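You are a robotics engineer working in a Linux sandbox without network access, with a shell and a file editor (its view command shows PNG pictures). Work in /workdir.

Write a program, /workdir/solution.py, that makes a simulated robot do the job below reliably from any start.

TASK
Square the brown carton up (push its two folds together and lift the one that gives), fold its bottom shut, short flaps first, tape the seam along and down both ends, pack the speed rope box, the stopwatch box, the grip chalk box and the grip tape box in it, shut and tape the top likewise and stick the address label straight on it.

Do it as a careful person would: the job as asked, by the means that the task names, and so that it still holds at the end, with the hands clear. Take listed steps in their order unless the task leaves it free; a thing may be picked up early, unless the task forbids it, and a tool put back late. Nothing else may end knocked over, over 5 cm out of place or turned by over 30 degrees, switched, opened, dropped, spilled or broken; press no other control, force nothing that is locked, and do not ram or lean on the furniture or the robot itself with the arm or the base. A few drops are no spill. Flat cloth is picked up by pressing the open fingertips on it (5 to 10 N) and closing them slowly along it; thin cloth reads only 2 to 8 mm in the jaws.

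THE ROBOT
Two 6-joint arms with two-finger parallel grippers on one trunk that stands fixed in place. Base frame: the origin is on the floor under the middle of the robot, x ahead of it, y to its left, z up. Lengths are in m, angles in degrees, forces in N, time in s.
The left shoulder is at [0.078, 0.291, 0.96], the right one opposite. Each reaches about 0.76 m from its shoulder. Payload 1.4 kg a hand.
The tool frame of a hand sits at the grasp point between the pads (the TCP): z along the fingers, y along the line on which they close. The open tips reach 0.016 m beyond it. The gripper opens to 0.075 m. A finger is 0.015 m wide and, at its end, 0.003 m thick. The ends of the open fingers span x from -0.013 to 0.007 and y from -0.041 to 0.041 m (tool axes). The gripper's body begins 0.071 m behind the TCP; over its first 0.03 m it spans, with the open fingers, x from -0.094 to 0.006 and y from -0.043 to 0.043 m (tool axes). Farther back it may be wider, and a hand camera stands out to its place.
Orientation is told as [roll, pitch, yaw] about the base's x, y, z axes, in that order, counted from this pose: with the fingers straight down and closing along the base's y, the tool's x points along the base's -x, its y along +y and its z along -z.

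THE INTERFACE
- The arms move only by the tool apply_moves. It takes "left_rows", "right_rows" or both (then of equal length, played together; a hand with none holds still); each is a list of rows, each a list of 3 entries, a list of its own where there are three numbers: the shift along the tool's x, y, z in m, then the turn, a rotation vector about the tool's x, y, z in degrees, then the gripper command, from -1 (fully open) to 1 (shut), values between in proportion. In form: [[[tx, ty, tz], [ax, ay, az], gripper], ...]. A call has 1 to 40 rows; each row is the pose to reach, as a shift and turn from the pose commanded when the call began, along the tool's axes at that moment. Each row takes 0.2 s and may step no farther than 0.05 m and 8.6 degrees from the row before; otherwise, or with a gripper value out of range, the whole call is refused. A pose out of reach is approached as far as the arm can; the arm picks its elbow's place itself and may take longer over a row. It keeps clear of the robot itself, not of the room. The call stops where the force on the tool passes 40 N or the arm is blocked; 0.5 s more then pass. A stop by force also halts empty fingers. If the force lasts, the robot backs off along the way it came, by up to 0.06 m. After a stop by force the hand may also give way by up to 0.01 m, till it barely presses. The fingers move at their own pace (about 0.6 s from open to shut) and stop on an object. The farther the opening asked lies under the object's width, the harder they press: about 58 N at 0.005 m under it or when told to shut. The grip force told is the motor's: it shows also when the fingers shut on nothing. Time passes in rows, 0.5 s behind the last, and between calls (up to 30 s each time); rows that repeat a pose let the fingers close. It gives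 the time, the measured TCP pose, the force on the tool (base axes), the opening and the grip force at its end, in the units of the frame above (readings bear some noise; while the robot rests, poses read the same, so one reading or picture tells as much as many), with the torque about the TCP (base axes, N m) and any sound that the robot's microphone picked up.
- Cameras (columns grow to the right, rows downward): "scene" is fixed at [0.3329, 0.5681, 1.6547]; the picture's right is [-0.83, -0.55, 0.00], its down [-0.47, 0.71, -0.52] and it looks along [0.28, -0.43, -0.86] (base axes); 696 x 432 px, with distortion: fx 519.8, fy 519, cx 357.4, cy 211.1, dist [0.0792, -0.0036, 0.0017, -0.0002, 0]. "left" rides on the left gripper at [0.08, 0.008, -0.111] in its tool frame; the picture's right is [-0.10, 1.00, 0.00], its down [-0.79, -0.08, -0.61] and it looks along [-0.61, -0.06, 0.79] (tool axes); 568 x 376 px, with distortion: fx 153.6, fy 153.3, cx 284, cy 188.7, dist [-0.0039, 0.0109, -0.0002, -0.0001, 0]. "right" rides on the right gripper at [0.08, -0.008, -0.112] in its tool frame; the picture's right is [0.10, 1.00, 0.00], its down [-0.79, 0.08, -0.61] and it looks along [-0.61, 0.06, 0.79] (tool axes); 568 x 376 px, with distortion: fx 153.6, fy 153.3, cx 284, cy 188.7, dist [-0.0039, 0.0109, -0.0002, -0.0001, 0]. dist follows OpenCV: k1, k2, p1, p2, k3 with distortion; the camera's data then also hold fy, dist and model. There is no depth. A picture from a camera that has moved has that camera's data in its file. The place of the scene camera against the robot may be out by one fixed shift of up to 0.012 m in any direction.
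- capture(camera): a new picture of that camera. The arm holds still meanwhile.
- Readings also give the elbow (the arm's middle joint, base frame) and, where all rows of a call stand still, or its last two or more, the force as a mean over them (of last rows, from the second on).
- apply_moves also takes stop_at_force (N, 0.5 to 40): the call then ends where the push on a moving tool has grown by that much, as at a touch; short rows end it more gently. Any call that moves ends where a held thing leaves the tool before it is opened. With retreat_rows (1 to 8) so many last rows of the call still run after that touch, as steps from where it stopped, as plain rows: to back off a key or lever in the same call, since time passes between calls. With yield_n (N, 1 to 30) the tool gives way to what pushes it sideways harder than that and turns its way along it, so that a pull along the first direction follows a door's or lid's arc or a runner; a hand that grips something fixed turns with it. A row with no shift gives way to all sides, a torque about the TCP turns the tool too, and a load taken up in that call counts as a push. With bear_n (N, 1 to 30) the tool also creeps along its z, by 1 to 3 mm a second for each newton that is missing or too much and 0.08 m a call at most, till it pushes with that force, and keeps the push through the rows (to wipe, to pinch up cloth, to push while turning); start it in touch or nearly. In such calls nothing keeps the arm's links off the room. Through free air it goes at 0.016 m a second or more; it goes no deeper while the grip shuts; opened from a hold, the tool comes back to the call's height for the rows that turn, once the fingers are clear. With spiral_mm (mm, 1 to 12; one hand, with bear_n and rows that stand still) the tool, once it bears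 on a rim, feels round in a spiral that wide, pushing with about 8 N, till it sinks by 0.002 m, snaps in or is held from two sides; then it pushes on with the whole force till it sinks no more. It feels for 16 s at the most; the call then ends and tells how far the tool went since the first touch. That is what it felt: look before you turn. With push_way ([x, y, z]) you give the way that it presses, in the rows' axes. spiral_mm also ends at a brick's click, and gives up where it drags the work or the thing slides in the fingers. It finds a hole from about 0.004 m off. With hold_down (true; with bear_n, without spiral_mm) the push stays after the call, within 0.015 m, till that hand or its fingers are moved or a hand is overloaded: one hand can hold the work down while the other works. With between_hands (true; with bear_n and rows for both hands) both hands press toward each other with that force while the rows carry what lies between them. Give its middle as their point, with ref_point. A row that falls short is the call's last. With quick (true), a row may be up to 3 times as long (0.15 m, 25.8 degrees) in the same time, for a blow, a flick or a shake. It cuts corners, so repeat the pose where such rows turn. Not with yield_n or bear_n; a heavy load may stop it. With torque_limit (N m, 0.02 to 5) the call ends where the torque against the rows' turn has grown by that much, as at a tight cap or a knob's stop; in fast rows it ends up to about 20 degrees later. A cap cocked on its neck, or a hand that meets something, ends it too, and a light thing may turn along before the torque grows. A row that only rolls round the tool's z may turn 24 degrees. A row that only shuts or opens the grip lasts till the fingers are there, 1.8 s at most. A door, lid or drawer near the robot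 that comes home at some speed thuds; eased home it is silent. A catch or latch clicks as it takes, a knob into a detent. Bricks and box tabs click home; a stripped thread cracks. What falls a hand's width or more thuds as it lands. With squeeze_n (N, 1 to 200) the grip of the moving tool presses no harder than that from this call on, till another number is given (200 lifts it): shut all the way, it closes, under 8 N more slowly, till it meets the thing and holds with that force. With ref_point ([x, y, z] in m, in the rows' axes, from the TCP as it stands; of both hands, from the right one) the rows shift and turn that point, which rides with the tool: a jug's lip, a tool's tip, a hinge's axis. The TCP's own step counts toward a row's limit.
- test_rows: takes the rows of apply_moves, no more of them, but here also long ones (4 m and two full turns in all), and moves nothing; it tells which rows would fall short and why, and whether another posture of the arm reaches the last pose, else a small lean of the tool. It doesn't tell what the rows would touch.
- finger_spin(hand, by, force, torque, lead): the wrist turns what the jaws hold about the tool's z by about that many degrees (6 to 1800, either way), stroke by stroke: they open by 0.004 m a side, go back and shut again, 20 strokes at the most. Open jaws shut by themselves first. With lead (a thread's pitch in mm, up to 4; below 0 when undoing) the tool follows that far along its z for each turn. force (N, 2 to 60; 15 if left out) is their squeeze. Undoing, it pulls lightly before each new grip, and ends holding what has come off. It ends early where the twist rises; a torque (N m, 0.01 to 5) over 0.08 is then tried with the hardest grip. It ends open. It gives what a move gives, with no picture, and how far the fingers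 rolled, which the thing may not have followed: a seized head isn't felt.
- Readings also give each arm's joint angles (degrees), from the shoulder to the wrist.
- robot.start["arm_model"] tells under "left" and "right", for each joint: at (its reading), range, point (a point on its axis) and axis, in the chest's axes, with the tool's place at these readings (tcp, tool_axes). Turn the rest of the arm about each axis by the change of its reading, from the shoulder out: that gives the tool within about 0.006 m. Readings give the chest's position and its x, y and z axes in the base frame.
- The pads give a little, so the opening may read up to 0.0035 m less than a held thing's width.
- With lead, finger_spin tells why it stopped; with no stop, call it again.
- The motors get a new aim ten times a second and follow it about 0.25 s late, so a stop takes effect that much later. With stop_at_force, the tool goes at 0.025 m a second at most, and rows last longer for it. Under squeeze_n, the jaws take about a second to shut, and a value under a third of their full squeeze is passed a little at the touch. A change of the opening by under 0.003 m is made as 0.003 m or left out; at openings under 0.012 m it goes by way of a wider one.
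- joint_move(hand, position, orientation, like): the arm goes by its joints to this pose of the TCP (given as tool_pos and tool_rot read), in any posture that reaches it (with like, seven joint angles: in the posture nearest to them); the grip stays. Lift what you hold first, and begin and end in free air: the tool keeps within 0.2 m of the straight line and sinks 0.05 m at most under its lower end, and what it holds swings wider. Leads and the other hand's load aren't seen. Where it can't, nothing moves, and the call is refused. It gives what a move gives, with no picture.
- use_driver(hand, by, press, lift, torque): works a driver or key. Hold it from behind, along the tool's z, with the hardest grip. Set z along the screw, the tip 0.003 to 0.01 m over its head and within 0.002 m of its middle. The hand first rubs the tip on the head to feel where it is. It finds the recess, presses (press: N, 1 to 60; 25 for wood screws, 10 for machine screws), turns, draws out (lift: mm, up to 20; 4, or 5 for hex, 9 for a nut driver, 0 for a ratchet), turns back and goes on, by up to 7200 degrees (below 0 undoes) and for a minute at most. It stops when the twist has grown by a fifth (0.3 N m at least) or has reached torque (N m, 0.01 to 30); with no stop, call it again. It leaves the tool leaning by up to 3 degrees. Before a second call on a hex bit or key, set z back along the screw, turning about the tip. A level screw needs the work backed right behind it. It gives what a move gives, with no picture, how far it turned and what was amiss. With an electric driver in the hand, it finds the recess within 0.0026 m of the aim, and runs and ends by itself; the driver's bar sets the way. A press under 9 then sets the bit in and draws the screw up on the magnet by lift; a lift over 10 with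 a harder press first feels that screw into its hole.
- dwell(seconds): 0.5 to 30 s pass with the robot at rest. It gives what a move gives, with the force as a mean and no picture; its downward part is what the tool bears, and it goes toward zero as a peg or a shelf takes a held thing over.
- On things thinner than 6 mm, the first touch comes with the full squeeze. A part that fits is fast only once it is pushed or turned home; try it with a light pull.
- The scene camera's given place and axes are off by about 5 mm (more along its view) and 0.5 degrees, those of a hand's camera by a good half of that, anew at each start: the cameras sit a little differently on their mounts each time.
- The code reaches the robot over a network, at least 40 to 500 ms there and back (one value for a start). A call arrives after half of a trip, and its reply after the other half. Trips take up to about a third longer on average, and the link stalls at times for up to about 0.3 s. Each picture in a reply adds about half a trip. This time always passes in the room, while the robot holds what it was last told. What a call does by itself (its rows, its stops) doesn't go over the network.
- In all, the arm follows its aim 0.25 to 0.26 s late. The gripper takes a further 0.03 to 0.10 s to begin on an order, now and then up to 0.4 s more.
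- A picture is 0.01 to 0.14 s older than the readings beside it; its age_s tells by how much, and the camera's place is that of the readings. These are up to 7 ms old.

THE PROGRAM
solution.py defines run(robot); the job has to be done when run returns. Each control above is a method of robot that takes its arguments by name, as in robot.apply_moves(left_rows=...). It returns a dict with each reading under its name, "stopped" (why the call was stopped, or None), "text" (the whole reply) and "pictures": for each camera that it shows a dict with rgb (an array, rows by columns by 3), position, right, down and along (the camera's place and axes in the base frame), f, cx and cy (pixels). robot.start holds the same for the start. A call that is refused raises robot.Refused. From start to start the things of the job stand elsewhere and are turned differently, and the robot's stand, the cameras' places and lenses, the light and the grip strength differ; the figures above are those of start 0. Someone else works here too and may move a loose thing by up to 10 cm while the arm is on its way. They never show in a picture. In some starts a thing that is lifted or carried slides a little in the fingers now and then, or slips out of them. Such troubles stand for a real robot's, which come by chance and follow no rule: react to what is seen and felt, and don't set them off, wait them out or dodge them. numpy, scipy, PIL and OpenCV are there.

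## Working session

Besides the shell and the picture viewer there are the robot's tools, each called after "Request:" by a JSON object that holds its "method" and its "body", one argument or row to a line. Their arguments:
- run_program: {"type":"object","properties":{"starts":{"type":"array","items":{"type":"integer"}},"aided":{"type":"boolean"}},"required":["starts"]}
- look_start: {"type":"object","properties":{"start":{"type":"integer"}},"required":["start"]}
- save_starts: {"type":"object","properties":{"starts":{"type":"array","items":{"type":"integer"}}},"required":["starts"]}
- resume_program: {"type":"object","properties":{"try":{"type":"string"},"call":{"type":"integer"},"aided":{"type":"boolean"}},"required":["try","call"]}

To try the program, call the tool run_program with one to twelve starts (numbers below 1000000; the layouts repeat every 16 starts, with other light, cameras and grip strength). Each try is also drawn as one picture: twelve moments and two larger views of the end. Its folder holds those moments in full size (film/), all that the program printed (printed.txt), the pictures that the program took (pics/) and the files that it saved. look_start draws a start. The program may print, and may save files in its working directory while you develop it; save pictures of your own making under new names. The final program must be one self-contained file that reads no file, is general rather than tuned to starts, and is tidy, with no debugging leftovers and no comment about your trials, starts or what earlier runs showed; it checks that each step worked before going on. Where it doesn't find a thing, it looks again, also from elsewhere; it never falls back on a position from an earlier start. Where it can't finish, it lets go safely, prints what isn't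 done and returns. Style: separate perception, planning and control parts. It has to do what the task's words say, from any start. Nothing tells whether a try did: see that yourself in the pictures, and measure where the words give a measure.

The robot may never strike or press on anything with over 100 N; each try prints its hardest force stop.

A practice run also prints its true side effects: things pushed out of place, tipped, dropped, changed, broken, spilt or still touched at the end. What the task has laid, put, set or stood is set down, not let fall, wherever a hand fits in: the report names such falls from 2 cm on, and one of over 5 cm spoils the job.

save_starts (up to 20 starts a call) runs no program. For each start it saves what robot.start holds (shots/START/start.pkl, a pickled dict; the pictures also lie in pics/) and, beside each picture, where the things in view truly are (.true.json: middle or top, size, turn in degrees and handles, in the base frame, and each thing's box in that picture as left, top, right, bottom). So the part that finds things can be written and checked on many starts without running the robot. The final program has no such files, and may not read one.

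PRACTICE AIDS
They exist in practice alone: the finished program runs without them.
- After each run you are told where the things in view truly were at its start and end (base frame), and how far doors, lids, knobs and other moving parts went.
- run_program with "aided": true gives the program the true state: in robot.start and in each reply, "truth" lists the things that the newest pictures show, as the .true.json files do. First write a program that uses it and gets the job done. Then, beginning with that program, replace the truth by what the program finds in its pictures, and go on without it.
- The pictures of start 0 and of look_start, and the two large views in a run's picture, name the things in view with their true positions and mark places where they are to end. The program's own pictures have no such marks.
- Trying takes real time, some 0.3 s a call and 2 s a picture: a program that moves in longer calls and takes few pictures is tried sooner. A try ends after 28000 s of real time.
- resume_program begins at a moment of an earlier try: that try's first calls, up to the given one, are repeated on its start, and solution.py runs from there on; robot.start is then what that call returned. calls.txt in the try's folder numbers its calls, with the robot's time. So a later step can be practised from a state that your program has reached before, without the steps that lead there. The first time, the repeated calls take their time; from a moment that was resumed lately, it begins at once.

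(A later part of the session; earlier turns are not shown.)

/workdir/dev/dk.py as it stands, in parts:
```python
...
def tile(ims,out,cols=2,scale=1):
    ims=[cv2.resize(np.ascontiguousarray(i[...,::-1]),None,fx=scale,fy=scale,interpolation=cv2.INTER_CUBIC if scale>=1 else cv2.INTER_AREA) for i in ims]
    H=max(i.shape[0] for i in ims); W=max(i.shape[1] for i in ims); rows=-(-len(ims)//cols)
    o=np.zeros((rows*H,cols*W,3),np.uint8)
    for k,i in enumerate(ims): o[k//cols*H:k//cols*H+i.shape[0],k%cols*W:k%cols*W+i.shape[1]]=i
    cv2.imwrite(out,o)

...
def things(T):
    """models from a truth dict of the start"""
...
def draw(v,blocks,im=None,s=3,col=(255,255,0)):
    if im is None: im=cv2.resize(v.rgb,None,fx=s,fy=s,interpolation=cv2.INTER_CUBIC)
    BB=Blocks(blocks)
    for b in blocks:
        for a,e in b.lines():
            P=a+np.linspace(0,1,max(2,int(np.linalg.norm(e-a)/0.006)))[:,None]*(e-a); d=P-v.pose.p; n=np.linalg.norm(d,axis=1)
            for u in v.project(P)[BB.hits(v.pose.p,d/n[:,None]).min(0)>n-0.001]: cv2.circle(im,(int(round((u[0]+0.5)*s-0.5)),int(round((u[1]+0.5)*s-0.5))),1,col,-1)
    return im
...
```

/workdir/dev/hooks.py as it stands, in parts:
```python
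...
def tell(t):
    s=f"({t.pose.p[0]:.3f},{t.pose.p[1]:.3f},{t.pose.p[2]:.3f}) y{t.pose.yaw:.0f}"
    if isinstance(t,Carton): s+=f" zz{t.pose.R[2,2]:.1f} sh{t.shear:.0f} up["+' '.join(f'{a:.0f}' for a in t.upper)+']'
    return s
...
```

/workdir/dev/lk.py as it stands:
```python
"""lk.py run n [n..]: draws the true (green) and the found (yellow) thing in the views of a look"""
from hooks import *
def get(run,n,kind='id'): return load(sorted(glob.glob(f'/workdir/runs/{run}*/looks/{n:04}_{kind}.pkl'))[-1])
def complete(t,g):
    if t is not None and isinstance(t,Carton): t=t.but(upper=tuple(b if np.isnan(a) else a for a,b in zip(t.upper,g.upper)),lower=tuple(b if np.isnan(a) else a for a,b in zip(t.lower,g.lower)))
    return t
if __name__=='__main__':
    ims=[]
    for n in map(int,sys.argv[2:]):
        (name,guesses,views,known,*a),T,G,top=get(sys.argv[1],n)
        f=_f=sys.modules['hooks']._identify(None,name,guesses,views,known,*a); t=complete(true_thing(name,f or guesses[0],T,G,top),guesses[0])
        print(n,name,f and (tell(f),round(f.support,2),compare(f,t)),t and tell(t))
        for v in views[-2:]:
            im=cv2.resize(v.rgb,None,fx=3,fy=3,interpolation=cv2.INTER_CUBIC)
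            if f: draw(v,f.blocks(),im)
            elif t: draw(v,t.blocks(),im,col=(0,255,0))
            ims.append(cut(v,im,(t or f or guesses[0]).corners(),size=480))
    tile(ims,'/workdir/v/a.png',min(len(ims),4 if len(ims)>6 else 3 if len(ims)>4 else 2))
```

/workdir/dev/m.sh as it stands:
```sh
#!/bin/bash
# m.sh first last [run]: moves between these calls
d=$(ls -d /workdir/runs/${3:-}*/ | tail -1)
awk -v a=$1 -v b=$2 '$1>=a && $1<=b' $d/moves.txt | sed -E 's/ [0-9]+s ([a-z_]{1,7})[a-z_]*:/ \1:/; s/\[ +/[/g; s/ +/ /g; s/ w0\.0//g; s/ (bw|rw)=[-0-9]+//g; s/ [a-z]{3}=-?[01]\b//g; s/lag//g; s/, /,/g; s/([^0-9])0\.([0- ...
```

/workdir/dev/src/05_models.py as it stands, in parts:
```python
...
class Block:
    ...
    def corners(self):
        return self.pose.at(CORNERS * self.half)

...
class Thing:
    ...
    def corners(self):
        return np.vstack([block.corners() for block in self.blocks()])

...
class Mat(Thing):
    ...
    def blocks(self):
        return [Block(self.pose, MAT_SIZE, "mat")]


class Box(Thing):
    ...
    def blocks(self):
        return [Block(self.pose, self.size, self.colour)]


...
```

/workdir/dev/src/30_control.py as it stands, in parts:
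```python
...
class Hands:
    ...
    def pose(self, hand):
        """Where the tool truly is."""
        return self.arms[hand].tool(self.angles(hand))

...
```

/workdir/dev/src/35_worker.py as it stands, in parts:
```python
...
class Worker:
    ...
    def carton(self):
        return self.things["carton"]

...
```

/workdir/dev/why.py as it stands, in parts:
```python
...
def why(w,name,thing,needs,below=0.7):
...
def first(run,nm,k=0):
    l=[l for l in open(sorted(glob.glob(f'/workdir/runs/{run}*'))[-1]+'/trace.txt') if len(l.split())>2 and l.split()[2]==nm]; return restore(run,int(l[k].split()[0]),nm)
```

```bash
cd /workdir/runs; sed -n 10,30p 102_start8/trace.txt | cut -c1-200; ../dev/m.sh 38 62 102_start8 | cut -c1-170; grep -h -A2 "drag_flat" 10[12]_start[0-79]/trace.txt | grep -v "^--" | cut -c1-150 | head -30
```

```text
    placard (0.650,0.215,0.720) y8 no truth
36 53s square_up
 36 53s drag_flat (0.402,-0.014,0.729) y-78 zz0.0 sh3 up[0 0 0 0]
    ~40 carton 2v (0.441,0.077,0.729) y-18 zz0.0 sh4 up[0 0 0 0] sup0.46 ERR -6,1,0 y-0.5 t1 sh0 up[0 0 0 0] 0.3s 
    ~51 carton 2v (0.391,0.009,0.728) y-45 zz0.0 sh3 up[-0 0 0 0] sup0.49 ERR -0,1,-0 y-0.6 t0 sh-0 up[nan -0 0 -0] 0.3s 
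 51 111s drag_flat (0.402,-0.014,0.729) y-78 zz0.0 sh3 up[0 0 0 0]
    ~55 carton 2v (0.391,0.008,0.728) y-45 zz0.0 sh3 up[-0 0 0 0] sup0.44 ERR 0,0,-1 y-0.5 t0 sh-0 up[nan 0 0 0] 0.3s 
    ~66 carton 2v (0.404,-0.002,0.729) y-66 zz0.0 sh3 up[-0 0 0 0] sup0.53 ERR 0,-1,-0 y-0.1 t0 sh0 up[nan 0 0 0] 0.4s 
 66 135s drag_flat (0.402,-0.014,0.729) y-78 zz0.0 sh3 up[0 0 0 0]
    ~70 carton 2v (0.405,-0.003,0.729) y-67 zz0.0 sh4 up[-0 0 0 0] sup0.52 ERR 1,-1,0 y-0.4 t0 sh0 up[nan 0 0 0] 0.3s 
    ~78 carton 2v (0.405,-0.002,0.729) y-66 zz0.0 sh3 up[-0 0 0 0] sup0.53 ERR 1,-1,0 y-0.1 t0 sh0 up[nan 0 0 0] 0.4s 
 78 154s drag_flat (0.402,-0.014,0.729) y-78 zz0.0 sh3 up[0 0 0 0]
    ~82 carton 2v (0.404,-0.001,0.729) y-66 zz0.0 sh4 up[-0 0 0 0] sup0.54 ERR 0,1,0 y-0.3 t0 sh0 up[nan 0 0 0] 0.3s 
    ~90 carton 2v (0.404,-0.002,0.730) y-66 zz0.0 sh4 up[-0 0 0 0] sup0.53 ERR 0,-1,1 y-0.1 t0 sh0 up[nan 0 0 0] 0.4s 
 90 174s drag_flat (0.402,-0.014,0.729) y-78 zz0.0 sh3 up[0 0 0 0]
    ~94 carton 2v (0.404,-0.002,0.730) y-66 zz0.0 sh3 up[-0 0 -0 0] sup0.55 ERR 0,0,1 y-0.4 t0 sh0 up[nan 0 0 0] 0.3s 
    ~102 carton 2v (0.405,-0.003,0.729) y-66 zz0.0 sh3 up[-0 0 -0 0] sup0.55 ERR 1,-1,1 y-0.2 t0 sh-0 up[nan 0 0 0] 0.4s 
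 102 FAILED in square_up: could not move the carton
   PRINT STOPPED could not move the carton
38 drag_fl:57 r [6 -3 5] F[0 -3 3] | [.39,.089,.724] y-19 t0 lw=2
41 drag_fl:59 l [6 3 0] F[1 1 -1] r [8 -2 -3] F[1 -1 -2] | [.39,.089,.724] y-19 t0 lw=2
42 drag_fl:61 l [5 4 -2] F[-1 -1 -5] r [0 -4 -5] F[-1 0 -7] | [.359,.07,.724] y-20 t0 lw=2
43 drag_fl:61 l [5 4 -2] F[-1 -1 -5] r [-2 -4 -4] F[-2 -1 -6] | [.323,.051,.724] y-23 t0 lw=2
44 drag_fl:61 l [-4 -1 -1] F[2 -1 -5] r [-2 -4 -5] F[-1 -1 -6] | [.336,.055,.724] y-32 t0 lw=2
45 drag_fl:61 l [0 2 -1] F[2 0 -3] r [1 -4 -4] F[-1 -1 -6] | [.34,.054,.724] y-36 t0 lw=2
46 drag_fl:61 l [1 2 -1] F[2 0 -4] r [0 -3 -4] F[-1 0 -7] | [.346,.053,.724] y-41 t0 lw=2
47 drag_fl:61 l [2 2 -1] F[2 0 -3] r [0 -3 -4] F[-1 0 -7] | [.351,.052,.724] y-46 t0 lw=2
48 drag_fl:62 l [5 0 3] F[1 0 0] r [7 0 2] F[1 0 -1] | [.352,.052,.724] y-46 t0 lw=2
50 drag_fl:63 r [1 3 2] F[0 1 -1] | [.352,.052,.724] y-46 t0 lw=2
52 drag_fl:57 l [1 1 2] F[0 1 2] | [.352,.052,.724] y-46 t0 lw=2
53 drag_fl:57 r [1 -2 -3] F[0 -1 1] | [.352,.052,.724] y-46 t0 lw=2
56 drag_fl:59 l [6 -1 1] F[0 1 -2] r [4 0 -4] F[1 1 -5] | [.352,.052,.724] y-46 t0 lw=2
57 drag_fl:61 l [-6 -5 0] F[2 -2 -5] r [2 0 -5] F[-1 0 -6] | [.367,.056,.724] y-55 t0 lw=2
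58 drag_fl:61 l [-8 -4 0] F[1 -1 -4] r [0 -1 -5] F[-1 0 -7] | [.375,.057,.724] y-60 t0 lw=2
59 drag_fl:61 l [-9 -4 0] F[1 -1 -3] r [-1 -2 -5] F[-1 0 -6] | [.383,.057,.724] y-64 t0 lw=2
60 drag_fl:61 l [-8 -4 -1] F[1 -1 -4] r [-2 -3 -5] F[-1 0 -6] | [.388,.058,.724] y-68 t0 lw=2
61 drag_fl:61 l [0 -6 0] F[2 -3 -6] r [-6 -3 -5] F[-2 1 -7] | [.388,.058,.724] y-68 t0 lw=2
62 drag_fl:61 l [9 -8 1] F[4 -4 -6] r [-2 -2 -5] F[-2 0 -6] | [.388,.058,.724] y-68 t0 lw=2
 36 47s drag_flat (0.474,-0.078,0.729) y-98 zz0.0 sh3 up[0 0 0 0]
    ~40 carton 2v (0.471,-0.076,0.728) y-82 zz0.0 sh3 up[0 0 0 0] sup0.59 ERR -2,1,0 y-0.0 t1 sh-0 up[0 0 0 0] 0.3s 
    ~47 carton 2v (0.481,-0.083,0.729) y-102 zz0.0 sh4 up[-0 0 0 0] sup0.52 ERR 1,1,1 y0.2 t1 sh0 up[0 0 0 0] 0.3s 
 36 48s drag_flat (0.441,-0.178,0.729) y-105 zz0.0 sh3 up[0 0 0 0]
    ~40 carton 2v (0.453,-0.223,0.728) y-72 zz0.0 sh3 up[0 0 0 0] sup0.50 ERR -4,0,-0 y-0.5 t1 sh-0 up[0 0 0 0] 0.3s 
    ~49 carton 2v (0.457,-0.193,0.729) y-101 zz0.0 sh4 up[-0 0 0 0] sup0.52 ERR -0,-1,1 y-0.1 t1 sh1 up[0 0 0 0] 0.3s 
 49 91s drag_flat (0.441,-0.178,0.729) y-105 zz0.0 sh3 up[0 0 0 0]
    ~53 carton 2v (0.457,-0.193,0.729) y-101 zz0.0 sh3 up[-0 0 0 0] sup0.59 ERR -1,-1,1 y-0.6 t1 sh0 up[0 0 0 0] 0.3s 
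    ~59 carton 2v (0.448,-0.183,0.730) y-102 zz0.0 sh4 up[-0 0 0 0] sup0.43 ERR -1,-0,2 y0.3 t1 sh0 up[0 0 0 0] 0.3s 
 36 45s drag_flat (0.404,-0.121,0.729) y-110 zz0.0 sh3 up[0 0 0 0]
    ~40 carton 2v (0.431,-0.120,0.729) y-90 zz0.0 sh4 up[0 0 0 0] sup0.58 ERR -3,0,1 y-0.1 t1 sh0 up[0 0 0 0] 0.3s 
    ~49 carton 2v (0.419,-0.125,0.730) y-105 zz0.0 sh5 up[-0 0 0 0] sup0.56 ERR -0,2,2 y0.0 t0 sh1 up[nan 0 0 0] 0.4s 
 36 45s drag_flat (0.491,-0.234,0.729) y-92 zz0.0 sh3 up[0 0 0 0]
    ~40 carton 2v (0.521,-0.188,0.728) y-96 zz0.0 sh3 up[0 0 0 0] sup0.63 ERR -1,1,-1 y0.1 t1 sh-0 up[0 0 0 0] 0.3s 
    ~46 carton 2v (0.501,-0.228,0.729) y-93 zz0.0 sh4 up[-0 0 0 0] sup0.53 ERR -1,0,1 y0.0 t0 sh1 up[nan 0 0 0] 0.4s 
 36 45s drag_flat (0.404,-0.129,0.729) y-116 zz0.0 sh3 up[0 0 0 0]
    ~40 carton 2v (0.385,-0.098,0.728) y-110 zz0.0 sh3 up[0 0 0 0] sup0.52 ERR -2,-0,-0 y0.1 t1 sh-0 up[0 0 0 0] 0.3s 
    ~46 carton 2v (0.404,-0.125,0.728) y-117 zz0.0 sh3 up[-0 0 0 0] sup0.52 ERR -2,-0,-0 y-0.2 t1 sh-0 up[nan 0 -0 0] 0.3s 
 36 48s drag_flat (0.439,-0.047,0.729) y-76 zz0.0 sh3 up[0 0 0 0]
    ~40 carton 2v (0.423,-0.062,0.728) y-76 zz0.0 sh3 up[0 0 0 0] sup0.59 ERR -1,-1,-0 y-0.1 t1 sh-1 up[0 0 0 0] 0.3s 
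    ~47 carton 2v (0.440,-0.051,0.728) y-76 zz0.0 sh3 up[-0 0 0 0] sup0.58 ERR -3,-2,-0 y0.0 t0 sh-0 up[nan 0 0 0] 0.4s 
 36 47s drag_flat (0.433,-0.092,0.729) y-85 zz0.0 sh3 up[0 0 0 0]
    ~40 carton 2v (0.384,-0.077,0.729) y-74 zz0.0 sh4 up[0 0 0 0] sup0.54 ERR -4,-1,0 y-1.1 t1 sh0 up[0 0 0 0] 0.3s 
    ~46 carton 2v (0.431,-0.094,0.730) y-81 zz0.0 sh4 up[-0 0 0 0] sup0.50 ERR -2,-1,1 y-0.1 t0 sh1 up[nan 0 0 0] 0.4s 
 36 52s drag_flat (0.383,-0.128,0.729) y-110 zz0.0 sh3 up[0 0 0 0]
    ~40 carton 2v (0.378,-0.068,0.729) y-90 zz0.0 sh4 up[0 0 0 0] sup0.54 ERR -4,-1,1 y-0.4 t1 sh0 up[0 0 0 0] 0.3s 
    ~48 carton 2v (0.389,-0.120,0.730) y-115 zz0.0 sh4 up[-0 0 0 0] sup0.45 ERR -2,1,1 y0.1 t1 sh1 up[nan 0 0 0] 0.4s 
 48 103s drag_flat (0.383,-0.128,0.729) y-110 zz0.0 sh3 up[0 0 0 0]
    ~52 carton 2v (0.390,-0.120,0.730) y-115 zz0.0 sh3 up[-0 0 0 0] sup0.60 ERR -1,2,1 y-0.1 t1 sh0 up[nan 0 0 0] 0.3s 
    ~57 carton 2v (0.388,-0.121,0.729) y-113 zz0.0 sh3 up[-0 0 0 0] sup0.56 ERR -1,2,1 y-0.2 t1 sh-0 up[nan 0 -0 0] 0.4s 
```

```bash
cd /workdir/runs; sed -n 10,62p 102_start4/trace.txt | cut -c1-180
```

```text
    placard (0.794,0.030,0.720) y-12 no truth
36 45s square_up
 36 45s drag_flat (0.491,-0.234,0.729) y-92 zz0.0 sh3 up[0 0 0 0]
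    ~40 carton 2v (0.521,-0.188,0.728) y-96 zz0.0 sh3 up[0 0 0 0] sup0.63 ERR -1,1,-1 y0.1 t1 sh-0 up[0 0 0 0] 0.3s 
    ~46 carton 2v (0.501,-0.228,0.729) y-93 zz0.0 sh4 up[-0 0 0 0] sup0.53 ERR -1,0,1 y0.0 t0 sh1 up[nan 0 0 0] 0.4s 
 46 90s break_open
  46 90s take_by_the_folds
     ~50 carton 2v (0.499,-0.231,0.729) y-93 zz0.0 sh3 up[-0 0 0 0] sup0.54 ERR -2,-3,1 y-0.3 t1 sh-0 up[0 0 0 0] 0.3s 
  58 FAILED in break_open: the fingers slipped off the folds
   PRINT While trying to square the carton up: the fingers slipped off the folds
 58 111s recover
    ~65 carton 2v (0.492,-0.249,0.729) y-83 zz0.0 sh3 up[-0 0 0 0] sup0.57 ERR -1,-4,0 y-0.0 t1 sh-1 up[0 0 nan nan] 0.5s 
 65 123s break_open
  65 123s take_by_the_folds
     ~69 carton 2v (0.490,-0.247,0.729) y-83 zz0.0 sh4 up[-0 0 0 0] sup0.54 ERR -2,-2,1 y-0.2 t1 sh0 up[0 0 0 0] 0.3s 
  77 FAILED in break_open: the fingers slipped off the folds
   PRINT While trying to square the carton up: the fingers slipped off the folds
 77 144s recover
    ~84 carton 2v (0.491,-0.243,0.729) y-84 zz0.0 sh3 up[-0 0 0 0] sup0.55 ERR -1,-3,-0 y-0.2 t1 sh-0 up[0 0 0 nan] 0.5s 
 84 156s break_open
  84 156s take_by_the_folds
     ~88 carton 2v (0.492,-0.242,0.729) y-85 zz0.0 sh3 up[-0 0 0 0] sup0.49 ERR -0,-2,0 y-0.3 t1 sh0 up[0 0 0 nan] 0.3s 
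  97 FAILED in break_open: the fingers slipped off the folds
   PRINT While trying to square the carton up: the fingers slipped off the folds
 97 178s recover
   !! 101 apply_moves None ["right hand out of reach, approached as far as the arm can: row 1 (row 1: the arm can't take that pose from this posture; short by 0.0 m and 4.0 degrees
    ~105 carton 2v (0.493,-0.228,0.728) y-84 zz0.0 sh3 up[-0 0 0 0] sup0.47 ERR 1,-2,-0 y-0.2 t1 sh-0 up[0 0 0 nan] 0.5s 
 105 188s break_open
  105 188s take_by_the_folds
     ~109 carton 2v (0.491,-0.228,0.729) y-85 zz0.0 sh4 up[-0 0 0 0] sup0.50 ERR -2,-3,-0 y-0.8 t1 sh0 up[0 0 0 nan] 0.3s 
  125 FAILED in break_open: the fingers slipped off the folds
   PRINT While trying to square the carton up: the fingers slipped off the folds
 125 228s recover
    ~132 carton 2v (0.489,-0.218,0.728) y-85 zz0.0 sh3 up[-0 0 0 0] sup0.52 ERR -1,-1,-0 y0.1 t1 sh-0 up[-0 0 0 0] 0.5s 
 132 239s break_open
  132 239s take_by_the_folds
     ~136 carton 2v (0.488,-0.219,0.729) y-86 zz0.0 sh4 up[0 0 0 0] sup0.47 ERR -2,-2,0 y-0.5 t1 sh0 up[0 0 0 0] 0.3s 
   !! 160 apply_moves stopped in row 12 (right hand): the held thing left the tool; the commanded pose is now the measured one ['stopped in row 12 (right hand): the held thing left
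  162 FAILED in break_open: stopped in row 12 (right hand): the held thing left the tool; the commanded pose is now the measured one
   PRINT While trying to square the carton up: stopped in row 12 (right hand): the held thing left the tool; the commanded pose is now the measured one
 162 305s recover
    ~169 carton 2v (0.489,-0.202,0.728) y-85 zz0.0 sh3 up[0 0 0 0] sup0.51 ERR -0,-1,0 y-0.1 t1 sh-0 up[-0 0 -0 0] 0.5s 
 169 315s break_open
  169 315s take_by_the_folds
     ~173 carton 2v (0.488,-0.204,0.728) y-85 zz0.0 sh3 up[0 -0 0 -0] sup0.54 ERR -1,-4,-0 y-0.4 t1 sh-0 up[0 0 0 0] 0.3s 
    ~192 carton 2v (0.491,-0.187,0.757) y-85 zz0.0 sh26 up[0 -0 0 -0] sup0.47 ERR -1,-1,-1 y-0.3 t0 sh0 up[0 0 0 -0] 0.8s 
 192 363s overbend_folds
  192 363s take_by_the_folds
     ~196 carton 2v (0.489,-0.185,0.758) y-85 zz0.0 sh26 up[0 -0 0 0] sup0.49 ERR -2,1,-0 y0.0 t0 sh1 up[0 0 0 0] 0.4s 
    ~211 carton 2v (0.486,-0.114,0.800) y-84 zz0.0 sh83 up[0 -0 0 0] sup0.45 ERR -1,0,-0 y-0.1 t0 sh-2 up[0 0 0 -1] 0.6s 
 211 411s stand_on_its_head
    ~222 carton 2v NOT FOUND 0.6s true (0.448,-0.057,0.845) y-89 zz1.0 sh84 up[0 0 0 1]
222 445s fold_bottom
```

```bash
cd /workdir/runs; ../dev/m.sh 51 58 102_start4 | cut -c1-170;  ../dev/m.sh 70 77 102_start4 | cut -c1-170; ../dev/m.sh 110 125 102_start4 | cut -c1-170; ../dev/m.sh 137 162 102_start4 | cut -c1-170; ../dev/m.sh 174 188 102_start4 | cut -c1-170; ../dev/m.sh 71 77 102_start8 | cut -c1-170; cd ../dev;  export OMP_NUM_THREADS=1; cat > g3.py <<'E'
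from why import *
for run in ('102_start4','102_start8'):
    w=first(run,'square_up'); print(run,'mat',tell(w.things['mat']),{n:np.round(t.pose.p[:2],2).tolist() for n,t in w.things.items() if t})
    why(w,'carton',w.carton,squaring_needs)
w=first('102_start4','break_open'); why(w,'carton',w.carton,squaring_needs)
w=first('102_start8','drag_flat',3); why(w,'carton',w.carton,squaring_needs); why(w,'carton',w.carton.put(0.402,-0.014,-78),squaring_needs)
E
python g3.py
```

```text
51 take_by:129 l [-3 -5 1] F[0 -2 -1] r [4 -2 3] F[0 -1 1] w8.2 | [.494,-.156,.724] y-93 t0 lw=2
52 take_by:130 l [0 1 0] F[0 0 0] r [2 -1 1] F[0 0 1] w8.2 | [.494,-.156,.724] y-93 t0 lw=2
53 take_by:130 r [-2 1 -2] F[0 1 -2] w8.2 | [.494,-.156,.724] y-93 t0 lw=2
54 take_by:130 r [-1 -1 -2] F[0 0 1] w8.2 | [.494,-.156,.724] y-93 t0 lw=2
55 take_by:131 l [0 2 -1] F[0 0 -9] r [-1 0 -7] F[0 0 -4] w7.4 | [.494,-.156,.724] y-93 t0 lw=2
56 take_by:133 r [-6 7 -10] F[0 2 -3] w7.8 | [.494,-.156,.724] y-93 t0 lw=2
57 lead_fo:139 l [0 0 -2] F[0 -2 -9] r [-6 5 -9] F[0 3 -5] w7.4 | [.494,-.156,.724] y-93 t0 lw=2
58 lead_fo:139 l [6 22 -2] F[0 -1 -3] r [-4 -46 -17] F[-1 0 -3] w7.8 | [.471,-.172,.724] y-82 t0 lw=2
70 take_by:129 l [5 1 4] F[0 1 1] r [4 -1 -1] F[1 0 -1] w7.4 | [.474,-.173,.724] y-83 t0 lw=2
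71 take_by:130 l [1 0 0] F[0 0 0] r [1 -1 0] F[0 -1 2] w7.4 | [.474,-.173,.724] y-83 t0 lw=2
72 take_by:131 l [-1 1 -1] F[0 0 -9] r [3 -4 -1] F[1 -1 -3] w7.0 | [.474,-.173,.724] y-83 t0 lw=2
73 take_by:133 r [1 6 -1] F[0 1 -2] w7.4 | [.473,-.172,.724] y-83 t0 lw=2
74 lead_fo:139 l [1 3 -1] F[0 -1 -8] r [2 2 0] F[0 3 -6] w7.0 | [.473,-.168,.724] y-83 t0 lw=2
75 lead_fo:139 l [2 3 -1] F[1 -7 -8] r [4 -4 1] F[-1 9 -5] w6.6 | [.473,-.163,.724] y-84 t0 lw=2
76 lead_fo:139 l [2 4 -1] F[1 -7 -8] r [4 -3 1] F[-1 9 -5] w6.6 | [.473,-.163,.724] y-84 t0 lw=2
77 lead_fo:139 l [-1 7 -2] F[0 -5 -6] r [21 -65 -9] F[1 -4 4] w7.4 | [.474,-.167,.725] y-84 t1 lw=2
110 take_by:129 l [1 1 3] F[0 1 1] r [2 -1 1] F[0 0 -1] w7.8 | [.475,-.153,.724] y-84 t0 lw=2
111 take_by:130 l [1 -2 2] F[0 -1 0] | [.475,-.153,.724] y-84 t0 lw=2
112 take_by:130 l [1 1 2] F[0 1 1] r [1 -1 4] F[0 -1 2] w7.8 | [.475,-.153,.724] y-84 t0 lw=2
113 take_by:130 l [-2 -1 0] F[0 0 0] r [-2 3 -1] F[0 1 -2] w7.8 | [.475,-.153,.724] y-84 t0 lw=2
114 take_by:131 l [0 -2 -1] F[0 -1 -9] r [0 2 1] F[0 0 -3] w7.4 | [.475,-.153,.724] y-84 t0 lw=2
115 take_by:133 r [0 -1 0] F[-1 -1 2] w7.8 | [.473,-.141,.724] y-84 t0 lw=2
116 lead_fo:139 l [1 2 -2] F[0 -1 -8] r [-2 -3 3] F[-1 1 -2] w7.4 | [.473,-.14,.724] y-84 t0 lw=2
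117 lead_fo:139 l [2 3 -2] F[1 -7 -8] r [-2 -4 3] F[-2 7 -2] w7.0 | [.473,-.14,.724] y-84 t0 lw=2
118 lead_fo:139 l [3 3 -1] F[1 -7 -8] r [-3 -4 3] F[-1 8 -3] w7.0 | [.473,-.14,.724] y-84 t0 lw=2
119 lead_fo:139 l [3 3 -1] F[1 -7 -8] r [-3 -2 6] F[-1 8 0] w7.0 | [.473,-.14,.729] y-84 t3 lw=2
120 lead_fo:139 l [3 3 -1] F[2 -12 -7] r [-7 -2 11] F[0 12 1] w6.6 | [.474,-.139,.724] y-83 t0 lw=7
121 lead_fo:139 l [2 1 0] F[1 -6 -8] r [-7 15 8] F[-2 9 0] w7.0 | [.475,-.138,.741] y-83 t10 lw=9
122 lead_fo:139 l [2 2 -1] F[1 -6 -8] r [2 -2 4] F[0 7 -3] w7.0 | [.473,-.139,.726] y-84 t1 lw=2
123 lead_fo:139 l [3 3 -1] F[1 -7 -8] r [3 -3 3] F[-1 8 -3] w7.0 | [.473,-.139,.726] y-84 t1 lw=2
124 lead_fo:139 l [2 3 -1] F[1 -7 -8] r [2 -3 3] F[-1 8 -4] w7.0 | [.473,-.139,.726] y-84 t1 lw=2
125 lead_fo:139 l [1 7 -1] F[1 -5 -7] r [13 -58 -8] F[1 -3 2] w7.8 | [.473,-.143,.725] y-85 t1 lw=2
137 take_by:129 l [2 2 3] F[0 1 1] r [3 -2 0] F[0 -1 1] w7.8 | [.474,-.144,.724] y-85 t0 lw=2
138 take_by:130 l [0 0 3] F[0 0 0] r [1 0 2] F[0 0 -1] w7.8 | [.474,-.144,.724] y-85 t0 lw=2
139 take_by:130 l [1 -1 3] F[0 0 0] r [4 -2 4] F[0 -1 3] w7.8 | [.474,-.144,.724] y-85 t0 lw=2
140 take_by:130 l [2 -2 3] F[0 0 0] r [3 -1 3] F[0 0 -1] w7.8 | [.474,-.144,.724] y-85 t0 lw=2
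141 take_by:131 l [0 -1 0] F[0 0 -8] r [1 2 1] F[0 0 -2] w7.4 | [.474,-.144,.724] y-85 t0 lw=2
142 take_by:133 r [-4 1 1] F[-1 -1 1] w7.8 | [.473,-.137,.724] y-85 t0 lw=2
143 lead_fo:139 l [2 3 -1] F[0 -1 -7] r [-3 -4 3] F[-1 0 -2] w7.4 | [.472,-.132,.724] y-85 t0 lw=2
144 lead_fo:139 l [2 3 -2] F[1 -7 -8] r [-3 -4 4] F[-2 7 -1] w6.6 | [.472,-.132,.724] y-85 t0 lw=2
145 lead_fo:139 l [2 3 -2] F[1 -7 -7] r [-4 -4 3] F[-1 7 -1] w6.6 | [.472,-.132,.724] y-85 t0 lw=2
146 lead_fo:139 l [2 3 -2] F[1 -7 -8] r [0 -3 2] F[-1 8 1] w7.0 | [.472,-.131,.73] y-86 t3 lw=2
147 lead_fo:139 l [2 2 -1] F[1 -12 -7] r [0 -4 4] F[0 13 1] w6.6 | [.471,-.13,.724] y-86 t0 lw=10
148 lead_fo:139 l [1 0 -1] F[1 -6 -8] r [-6 14 10] F[-1 9 0] w7.0 | [.474,-.129,.739] y-85 t9 lw=12
149 lead_fo:139 l [2 1 -1] F[1 -7 -8] r [5 -2 3] F[0 7 -3] w7.0 | [.47,-.131,.724] y-86 t0 lw=2
150 lead_fo:139 l [2 2 -1] F[1 -7 -8] r [5 -4 2] F[0 8 -3] w6.6 | [.469,-.131,.724] y-86 t0 lw=2
151 lead_fo:139 l [2 3 -1] F[1 -7 -8] r [-5 -3 3] F[0 8 -4] w6.6 | [.471,-.131,.724] y-84 t0 lw=2
152 lead_fo:139 l [1 1 -1] F[1 -8 -9] r [3 -3 8] F[-1 7 3] w7.0 | [.469,-.128,.729] y-86 t2 lw=2
153 lead_fo:139 l [2 2 -1] F[1 -17 -8] r [2 -4 7] F[1 15 1] w6.2 | [.47,-.129,.724] y-86 t0 lw=9
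154 lead_fo:139 l [0 -1 0] F[0 -7 -9] r [-4 14 8] F[-1 9 -1] w7.0 | [.471,-.127,.742] y-85 t10 lw=10
155 lead_fo:139 l [1 1 0] F[0 -7 -9] r [2 -13 2] F[-1 6 -4] w7.8 | [.471,-.126,.727] y-86 t2 lw=2
156 lead_fo:139 l [1 2 -1] F[1 -8 -9] r [1 -15 1] F[0 6 -5] w8.2 | [.471,-.126,.727] y-86 t2 lw=2
157 lead_fo:139 l [-1 7 -2] F[0 -6 -8] r [0 -9 1] F[-1 8 -5] w8.6 | [.471,-.126,.727] y-86 t2 lw=2
158 lead_fo:139 l [0 7 -1] F[0 -6 -8] r [-4 -8 2] F[-1 7 -1] w8.6 | [.472,-.125,.733] y-85 t1 lw=2
159 lead_fo:139 l [2 8 -1] F[1 -18 -6] r [-15 -7 9] F[0 14 0] w9.0 | [.476,-.126,.731] y-83 t0 lw=2
160 lead_fo:139 l [-1 7 -2] F[0 -5 -9] r [-6 22 35] F[-2 13 -6] w7.8 | [.472,-.126,.731] y-85 t1 lw=2
174 take_by:129 l [0 2 1] F[0 1 1] r [6 -3 -1] F[1 -1 1] w7.4 | [.472,-.128,.724] y-85 t0 lw=2
175 take_by:130 l [-2 0 1] F[0 0 0] r [-3 -1 4] F[0 0 1] w7.4 | [.472,-.128,.724] y-85 t0 lw=2
176 take_by:130 l [1 -1 1] F[0 0 0] r [4 -1 0] F[0 -1 1] w7.4 | [.472,-.128,.724] y-85 t0 lw=2
177 take_by:130 l [2 -1 2] F[0 0 0] r [1 0 -2] F[0 0 -1] w7.4 | [.472,-.128,.724] y-85 t0 lw=2
178 take_by:131 l [4 -1 -1] F[1 -1 -9] r [-2 3 4] F[0 1 -3] w7.0 | [.472,-.128,.724] y-85 t0 lw=2
179 take_by:133 r [-3 4 2] F[-1 0 0] w7.4 | [.472,-.123,.724] y-85 t0 lw=2
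180 lead_fo:139 l [6 3 -1] F[1 -1 -8] r [-2 4 3] F[-1 2 -2] w7.4 | [.472,-.123,.724] y-85 t0 lw=2
181 lead_fo:139 l [3 10 -2] F[1 -4 -5] r [-2 3 3] F[-1 9 -3] w7.8 | [.472,-.122,.724] y-85 t0 lw=2
182 lead_fo:139 l [3 4 0] F[1 -6 -6] r [-3 -1 3] F[-1 9 -5] w7.4 | [.472,-.122,.724] y-85 t0 lw=2
183 lead_fo:139 l [4 4 -1] F[1 -6 -7] r [-1 -1 4] F[0 8 -1] w6.6 | [.471,-.122,.729] y-85 t3 lw=2
184 lead_fo:139 l [4 4 -1] F[1 -11 -7] r [-7 -2 9] F[1 13 0] w6.2 | [.473,-.122,.724] y-84 t0 lw=8
185 lead_fo:139 l [3 1 0] F[1 -6 -8] r [-3 0 7] F[-1 5 3] w7.0 | [.474,-.121,.724] y-85 t0 lw=35
186 lead_fo:139 l [2 0 0] F[0 -3 -8] r [1 -2 0] F[0 2 0] w7.4 | [.474,-.121,.725] y-86 t1 lw=78
187 leave_t:145 r [4 0 2] F[0 0 0] w7.4 | [.475,-.121,.724] y-85 t0 lw=26
188 leave_t:146 r [0 0 3] F[0 0 1] w45.2 | [.475,-.121,.724] y-85 t0 lw=26
71 drag_fl:59 l [5 -2 1] F[1 0 -3] r [6 0 -3] F[1 0 -4] | [.388,.058,.724] y-68 t0 lw=2
72 drag_fl:61 l [11 -6 1] F[3 -2 -4] r [-2 -2 -4] F[-1 0 -7] | [.388,.058,.724] y-68 t0 lw=2
73 drag_fl:61 l [15 -9 1] F[4 -4 -7] r [-4 -3 -5] F[-2 -1 -6] | [.388,.058,.724] y-68 t0 lw=2
74 drag_fl:61 l [20 -13 1] F[4 -5 -8] r [-5 -4 -5] F[-2 -1 -5] | [.388,.058,.724] y-68 t0 lw=2
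75 drag_fl:62 l [2 -3 4] F[0 -1 -1] r [5 0 3] F[0 0 0] | [.388,.058,.724] y-68 t0 lw=2
77 drag_fl:63 r [4 4 3] F[0 0 0] | [.388,.058,.724] y-68 t0 lw=2
102_start4 mat (0.545,-0.168,0.721) y0 {'carton': [0.52, -0.19], 'mat': [0.54, -0.17], 'tape gun': [0.56, -0.49], 'label feeder': [0.82, -0.38], 'speed rope box': [0.47, 0.24], 'grip chalk box': [0.69, 0.21], 'grip tape box': [0.68, 0.11], 'stopwatch box': [0.51, 0.11], 'placard': [0.79, 0.03]}
   (0.521,-0.189,0.729) y-96 zz0.0 sh3 up[0 0 0 0] merit -0.82 overhang 0.00; m0l stopwatch box -0.14; m0r tape gun -0.82; m1l stopwatch box -0.16; m2l stopwatch box -0.16
102_start8 mat (0.373,-0.011,0.721) y2 {'carton': [0.45, 0.08], 'mat': [0.37, -0.01], 'tape gun': [0.51, -0.38], 'label feeder': [0.63, -0.18], 'speed rope box': [0.42, 0.37], 'grip chalk box': [0.24, 0.27], 'grip tape box': [0.55, 0.28], 'stopwatch box': [0.26, 0.42], 'placard': [0.65, 0.22]}
   (0.447,0.076,0.729) y-17 zz0.0 sh3 up[0 0 0 0] merit -12.57 overhang 0.20; shape1 grip chalk box 0.50; m0l margin -1.35 [ 42  50 176 -86 106 109]; m0r margin -12.38 None; m1l margin -1.11 [ 41  48 175 -83 105 108]; m1r margin -12.38 None; m2l margin -1.11 [ 41  48 175 -83 105 108]; m2r lean 0.25; m4r margin -7.38 [  19   48   77   85   35 -179]
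   (0.501,-0.229,0.729) y-93 zz0.0 sh3 up[-0 0 0 0] merit 0.07 overhang 0.00; m0r tape gun 0.07
   (0.404,-0.002,0.729) y-66 zz0.0 sh3 up[-0 0 0 0] merit -1.37 overhang 0.00; shape0 label feeder 0.57; m0l grip chalk box -0.31; m0r label feeder -1.37; m1l grip chalk box -0.10; m2l grip chalk box -0.10
   (0.402,-0.014,0.729) y-78 zz0.0 sh3 up[-0 0 0 0] merit 0.69 overhang 0.00; m0r tape gun 0.69; m4r margin 0.69 [ 51  -6 162 -35  76 -62]
```

```bash
cd /workdir/dev; export OMP_NUM_THREADS=1; ls ../runs/102_start8/film | tail -3; grep "tape gun" ../runs/102_start4/trace.txt | head -5 | cut -c1-150; cat > g4.py <<'E'
from why import *
from lk import *
(name,guesses,views,known,*a),T,G,top=get('102_start8',102)
w=first('102_start8','drag_flat',4)
ims=[]
for v in views:
    im=cv2.resize(v.rgb,None,fx=3,fy=3,interpolation=cv2.INTER_CUBIC); draw(v,w.things['label feeder'].blocks(),im)
    ims.append(cut(v,im,np.vstack([w.carton.corners(),w.things['label feeder'].corners()]),size=640))
tile(ims,'/workdir/v/a.png',2)
E
python g4.py
```

```text
09_157s.png
10_176s.png
11_194s.png
    tape gun (0.562,-0.492,0.749) y6 ERR 0,-0,0 y-0.0 t0
  325 670s shift_gun (0.475,-0.428,0.749) y58 lay the tape gun ready
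      ~327 tape gun 1v NOT FOUND 0.3s true (0.583,-0.477,0.749) y-13
    327 FAILED in take_gun: the tape gun has been moved
   PRINT While trying to lay the tape gun ready: the tape gun has been moved
```

View /workdir/v/a.png

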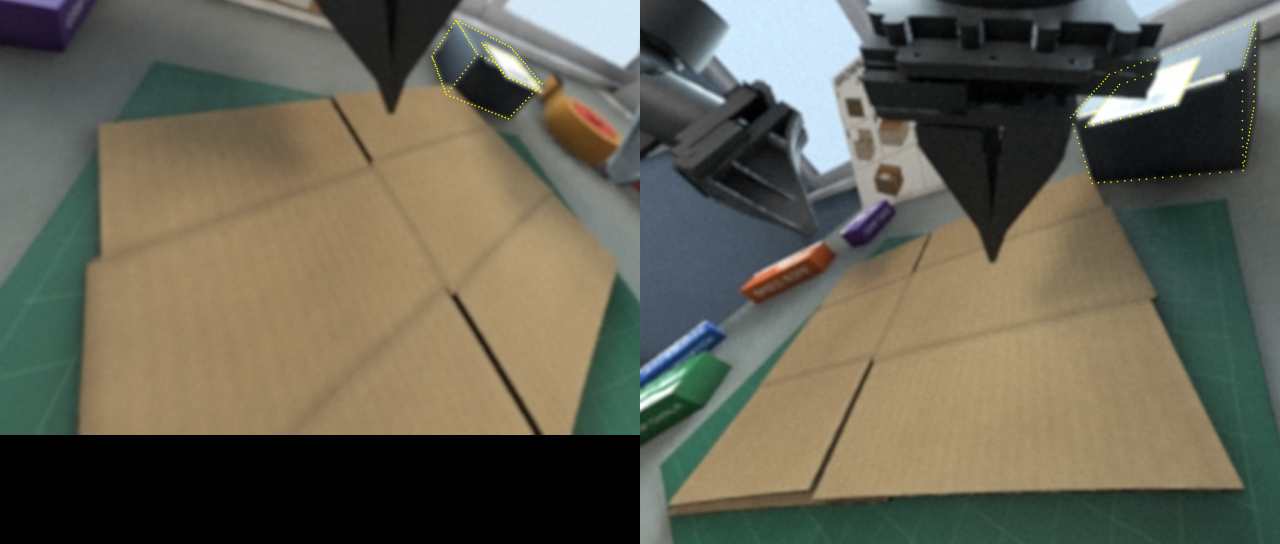

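```bash
cd /workdir/runs; for r in 102_start5 102_start7 101_start1; do echo == $r; sed -n '/stick_label/,$p' $r/trace.txt | cut -c1-200 | head -24; n=$(grep "take_label" $r/trace.txt | head -1 | awk '{print $1}'); ../dev/m.sh $n $((n+14)) $r | cut -c1-170; done
```

```text
== 102_start5
573 1417s stick_label
 573 1417s slide_by_the_sides (0.474,-0.072,0.772) y-0 zz1.0 sh90 up[90 90 90 90]
    ~584 carton 2v (0.471,-0.073,0.772) y2 zz1.0 sh90 up[90 90 90 90] sup0.31 ERR -1,-1,-0 y0.3 t0 sh-0 up[0 -0 0 -0] 0.4s 
 584 1445s lay_label
  584 1445s take_label
     ~587 label feeder 1v (0.663,-0.256,0.756) y-17 sup0.29 ERR -2,0,-0 y0.1 t0 0.1s 
    ~597 cargo address label moved [0. 0. 0.] [0. 0. 0.] sup0.00 ERR(tool) [-140.   46. -157.] tilt 0 mine 36
  597 FAILED in lay_label: the address label has slipped out of the fingers
   PRINT While trying to stick the label on: the address label has slipped out of the fingers
 597 1478s recover
    ~605 carton 2v (0.454,-0.073,0.772) y17 zz1.0 sh90 up[90 92 85 90] sup0.41 ERR 0,1,-0 y0.6 t0 sh-0 up[0 1 -5 -0] 0.8s 
605 1495s finish
585 take_la:738 l [1 -1 1] F[0 0 0] | label[.619,-.237,.795] y-106.0 t0 [.47,-.144,.772] y-177 t90 btf=90 ftf=90 ltf=90 lw=90 rtf=90
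586 take_la:738 r [2 0 5] F[0 0 0] w30.0 | label[.619,-.237,.795] y-106.0 t0 [.47,-.144,.772] y-177 t90 btf=90 ftf=90 ltf=90 lw=90 rtf=90
588 take_la:740 r [-14 -6 -32] F[0 0 -4] w29.2 | label[.619,-.237,.795] y-106.0 t0 [.493,-.142,.772] y-169 t90 btf=90 ftf=90 ltf=90 lw=90 rtf=90
589 take_la:740 r [-14 -6 -31] F[-1 0 -3] w28.8 | label[.619,-.237,.795] y-106.0 t0 [.494,-.142,.772] y-169 t90 btf=90 ftf=90 ltf=90 lw=90 rtf=90
590 take_la:740 r [-14 -6 -31] F[-1 0 -3] w28.8 | label[.619,-.237,.795] y-106.0 t0 [.494,-.142,.772] y-169 t90 btf=90 ftf=90 ltf=90 lw=90 rtf=90
591 take_la:740 r [-14 -7 -30] F[-1 0 -3] w28.8 | label[.619,-.237,.795] y-106.0 t0 [.494,-.142,.772] y-169 t90 btf=90 ftf=90 ltf=90 lw=90 rtf=90
592 take_la:740 r [-13 -15 -30] F[1 -2 -3] w29.2 | label[.619,-.237,.795] y-106.0 t0 [.527,-.148,.772] y-153 t89 btf=90 ftf=90 ltf=90 lw=90 rtf=90
593 take_la:741 r [-16 -14 -24] F[-2 -1 -1] | label[.619,-.237,.795] y-106.0 t0 [.527,-.148,.772] y-153 t90 btf=90 ftf=90 ltf=90 lw=90 rtf=90
594 take_la:742 r [-5 0 -5] F[-2 1 1] | label[.619,-.237,.795] y-106.0 t0 [.47,-.143,.772] y-163 t90 btf=90 ftf=90 ltf=90 lw=90 rtf=90
595 lay_lab:751 r [4 1 3] F[1 0 1] | label[.619,-.237,.795] y-106.0 t0 [.47,-.143,.772] y-163 t90 btf=90 ftf=90 ltf=90 lw=90 rtf=90
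596 lay_lab:752 l [-3 3 0] F[-1 1 0] | [.47,-.143,.772] y-163 t90 btf=90 ftf=90 ltf=90 lw=90 rtf=90
598 stick_l:775 l [-3 3 0] F[-1 1 0] | [.47,-.143,.772] y-163 t90 btf=90 ftf=90 ltf=90 lw=90
== 102_start7
729 1768s stick_label
 729 1768s lay_label
  729 1768s take_label
     ~731 label feeder 1v (0.658,-0.298,0.756) y-14 sup0.30 ERR -5,-2,-0 y0.3 t0 0.1s 
    ~741 cargo address label moved [0. 0. 0.] [0. 0. 0.] sup0.00 ERR(tool) [ -77.   76. -204.] tilt 0 mine 36
  741 FAILED in lay_label: the address label has slipped out of the fingers
   PRINT While trying to stick the label on: the address label has slipped out of the fingers
 741 1800s recover
    ~748 carton 2v (0.543,-0.084,0.772) y-14 zz1.0 sh90 up[81 -38 -23 76] sup0.25 ERR -0,-1,0 y0.7 t1 sh-0 up[-9 -128 -113 -14] 0.7s 
748 1812s finish
730 take_la:738 r [2 -1 5] F[0 0 0] w29.8 | label[.627,-.277,.795] y-103.0 t0 [.47,-.143,.772] y150 t90 btf=90 ftf=90 ltf=90 lw=90 rtf=90
732 take_la:740 r [-17 -4 -33] F[-3 0 -2] w29.4 | label[.627,-.277,.795] y-103.0 t0 [.492,-.146,.773] y160 t90 btf=90 ftf=90 ltf=90 lw=90 rtf=90
733 take_la:740 r [-16 -6 -31] F[-1 0 -3] w28.8 | label[.627,-.277,.795] y-103.0 t0 [.492,-.146,.773] y160 t90 btf=90 ftf=90 ltf=90 lw=90 rtf=90
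734 take_la:740 r [-15 -6 -30] F[-1 0 -3] w28.8 | label[.627,-.277,.795] y-103.0 t0 [.492,-.146,.773] y160 t90 btf=90 ftf=90 ltf=90 lw=90 rtf=90
735 take_la:740 r [-14 -6 -30] F[0 -1 -3] w28.8 | label[.627,-.277,.795] y-103.0 t0 [.492,-.146,.772] y160 t90 btf=90 ftf=90 ltf=90 lw=90 rtf=90
736 take_la:740 r [-14 -10 -30] F[0 -1 -2] w29.0 | label[.627,-.277,.795] y-103.0 t0 [.526,-.15,.772] y166 t90 btf=90 ftf=90 ltf=90 lw=90 rtf=90
737 take_la:741 r [-15 -8 -25] F[-2 -1 -2] | label[.627,-.277,.795] y-103.0 t0 [.526,-.15,.772] y166 t90 btf=90 ftf=90 ltf=90 lw=90 rtf=90
738 take_la:742 r [1 1 5] F[-1 0 1] | label[.627,-.277,.795] y-103.0 t0 [.526,-.15,.772] y166 t90 btf=90 ftf=90 ltf=90 rtf=90
739 lay_lab:751 l [4 0 5] F[0 0 3] | label[.627,-.277,.795] y-103.0 t0 [.526,-.15,.772] y166 t90 btf=90 ftf=90 ltf=90 lw=90 rtf=90
740 lay_lab:751 r [3 0 4] F[1 0 0] | label[.627,-.277,.795] y-103.0 t0 [.526,-.15,.772] y166 t90 btf=90 ftf=90 ltf=90 rtf=90
742 stick_l:775 l [5 -1 5] F[0 0 2] | [.526,-.15,.772] y166 t90 btf=90 ftf=90 ltf=90 rtf=90
743 stick_l:775 r [3 0 4] F[1 0 0] | label[.627,-.277,.795] y-103.0 t0 [.526,-.15,.772] y166 t90 btf=90 ftf=90 ltf=90 rtf=90
== 101_start1
679 1693s stick_label
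 679 1693s slide_by_the_sides (0.508,-0.081,0.772) y-0 zz1.0 sh90 up[90 90 90 90]
    ~689 carton 2v (0.506,-0.085,0.772) y1 zz1.0 sh90 up[90 90 90 90] sup0.36 ERR -3,-2,-0 y-0.4 t0 sh-1 up[0 -0 0 -0] 0.4s 
 689 1720s lay_label
  689 1720s take_label
     ~691 label feeder 1v (0.711,-0.393,0.756) y-7 sup0.22 ERR -3,-1,-0 y0.0 t0 0.1s 
    ~702 cargo address label moved [-7.  0. -0.] [-0. -7. -0.] sup0.30 ERR(tool) [-9. -1. -2.] tilt 40 mine 35
    ~704 carton 2v (0.505,-0.081,0.772) y0 zz1.0 sh90 up[90 90 90 90] sup0.38 ERR -4,1,-0 y-0.8 t0 sh0 up[0 -0 0 -0] 0.3s 
    ~723 address label 2v NOT FOUND 0.2s true (0.510,-0.128,0.822) y-4
723 1814s finish
690 take_la:738 r [-1 1 -1] F[-1 0 0] w30.0 | label[.678,-.369,.795] y-96.0 t0 [.512,-.146,.772] y-178 t90 btf=90 ftf=90 ltf=90 rtf=90
692 take_la:740 r [2 1 2] F[1 0 -1] w30.0 | label[.678,-.369,.795] y-96.0 t0 [.512,-.146,.772] y-178 t90 btf=90 ftf=90 ltf=90 rtf=90
693 take_la:740 r [2 1 3] F[0 0 0] w30.0 | label[.678,-.369,.795] y-96.0 t0 [.512,-.146,.772] y-178 t90 btf=90 ftf=90 ltf=90 rtf=90
694 take_la:740 r [2 1 4] F[-1 0 1] w30.0 | label[.678,-.369,.795] y-96.0 t0 [.512,-.146,.772] y-178 t90 btf=90 ftf=90 ltf=90 rtf=90
695 take_la:740 r [-1 1 -1] F[-1 0 0] w30.0 | label[.678,-.369,.795] y-96.0 t0 [.512,-.146,.772] y-178 t90 btf=90 ftf=90 ltf=90 rtf=90
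696 take_la:740 r [2 -1 6] F[-1 0 1] w30.0 | label[.678,-.369,.795] y-96.0 t0 [.512,-.146,.772] y-178 t90 btf=90 ftf=90 ltf=90 rtf=90
697 take_la:741 r [-7 0 -7] F[-4 1 1] w.4 | label[.685,-.369,.801] y-95.0 t1 [.512,-.146,.772] y-178 t90 btf=90 ftf=90 ltf=90 rtf=90
698 take_la:742 r [-1 0 -2] F[0 0 0] w.4 | label[.585,-.361,.8] y-95.0 t31 [.512,-.146,.772] y-178 t90 btf=90 ftf=90 ltf=90 rtf=90
699 lay_lab:751 l [2 -2 2] F[0 0 0] | label[.585,-.361,.8] y-95.0 t31 [.512,-.146,.772] y-178 t90 ftf=90 ltf=90 lw=90 rtf=90
700 lay_lab:751 r [2 0 1] F[0 0 0] w.4 | label[.503,-.107,.852] y-87.0 t40 [.512,-.146,.772] y-178 t90 btf=90 ftf=90 ltf=90 rtf=90
701 lay_lab:752 l [-3 2 3] F[-2 1 1] | [.512,-.146,.772] y-178 t90 btf=90 ftf=90 ltf=90 rtf=90
703 lay_lab:754 l [3 2 9] F[-1 1 2] | [.512,-.146,.772] y-178 t90 btf=90 ftf=90 ltf=90 rtf=90
```

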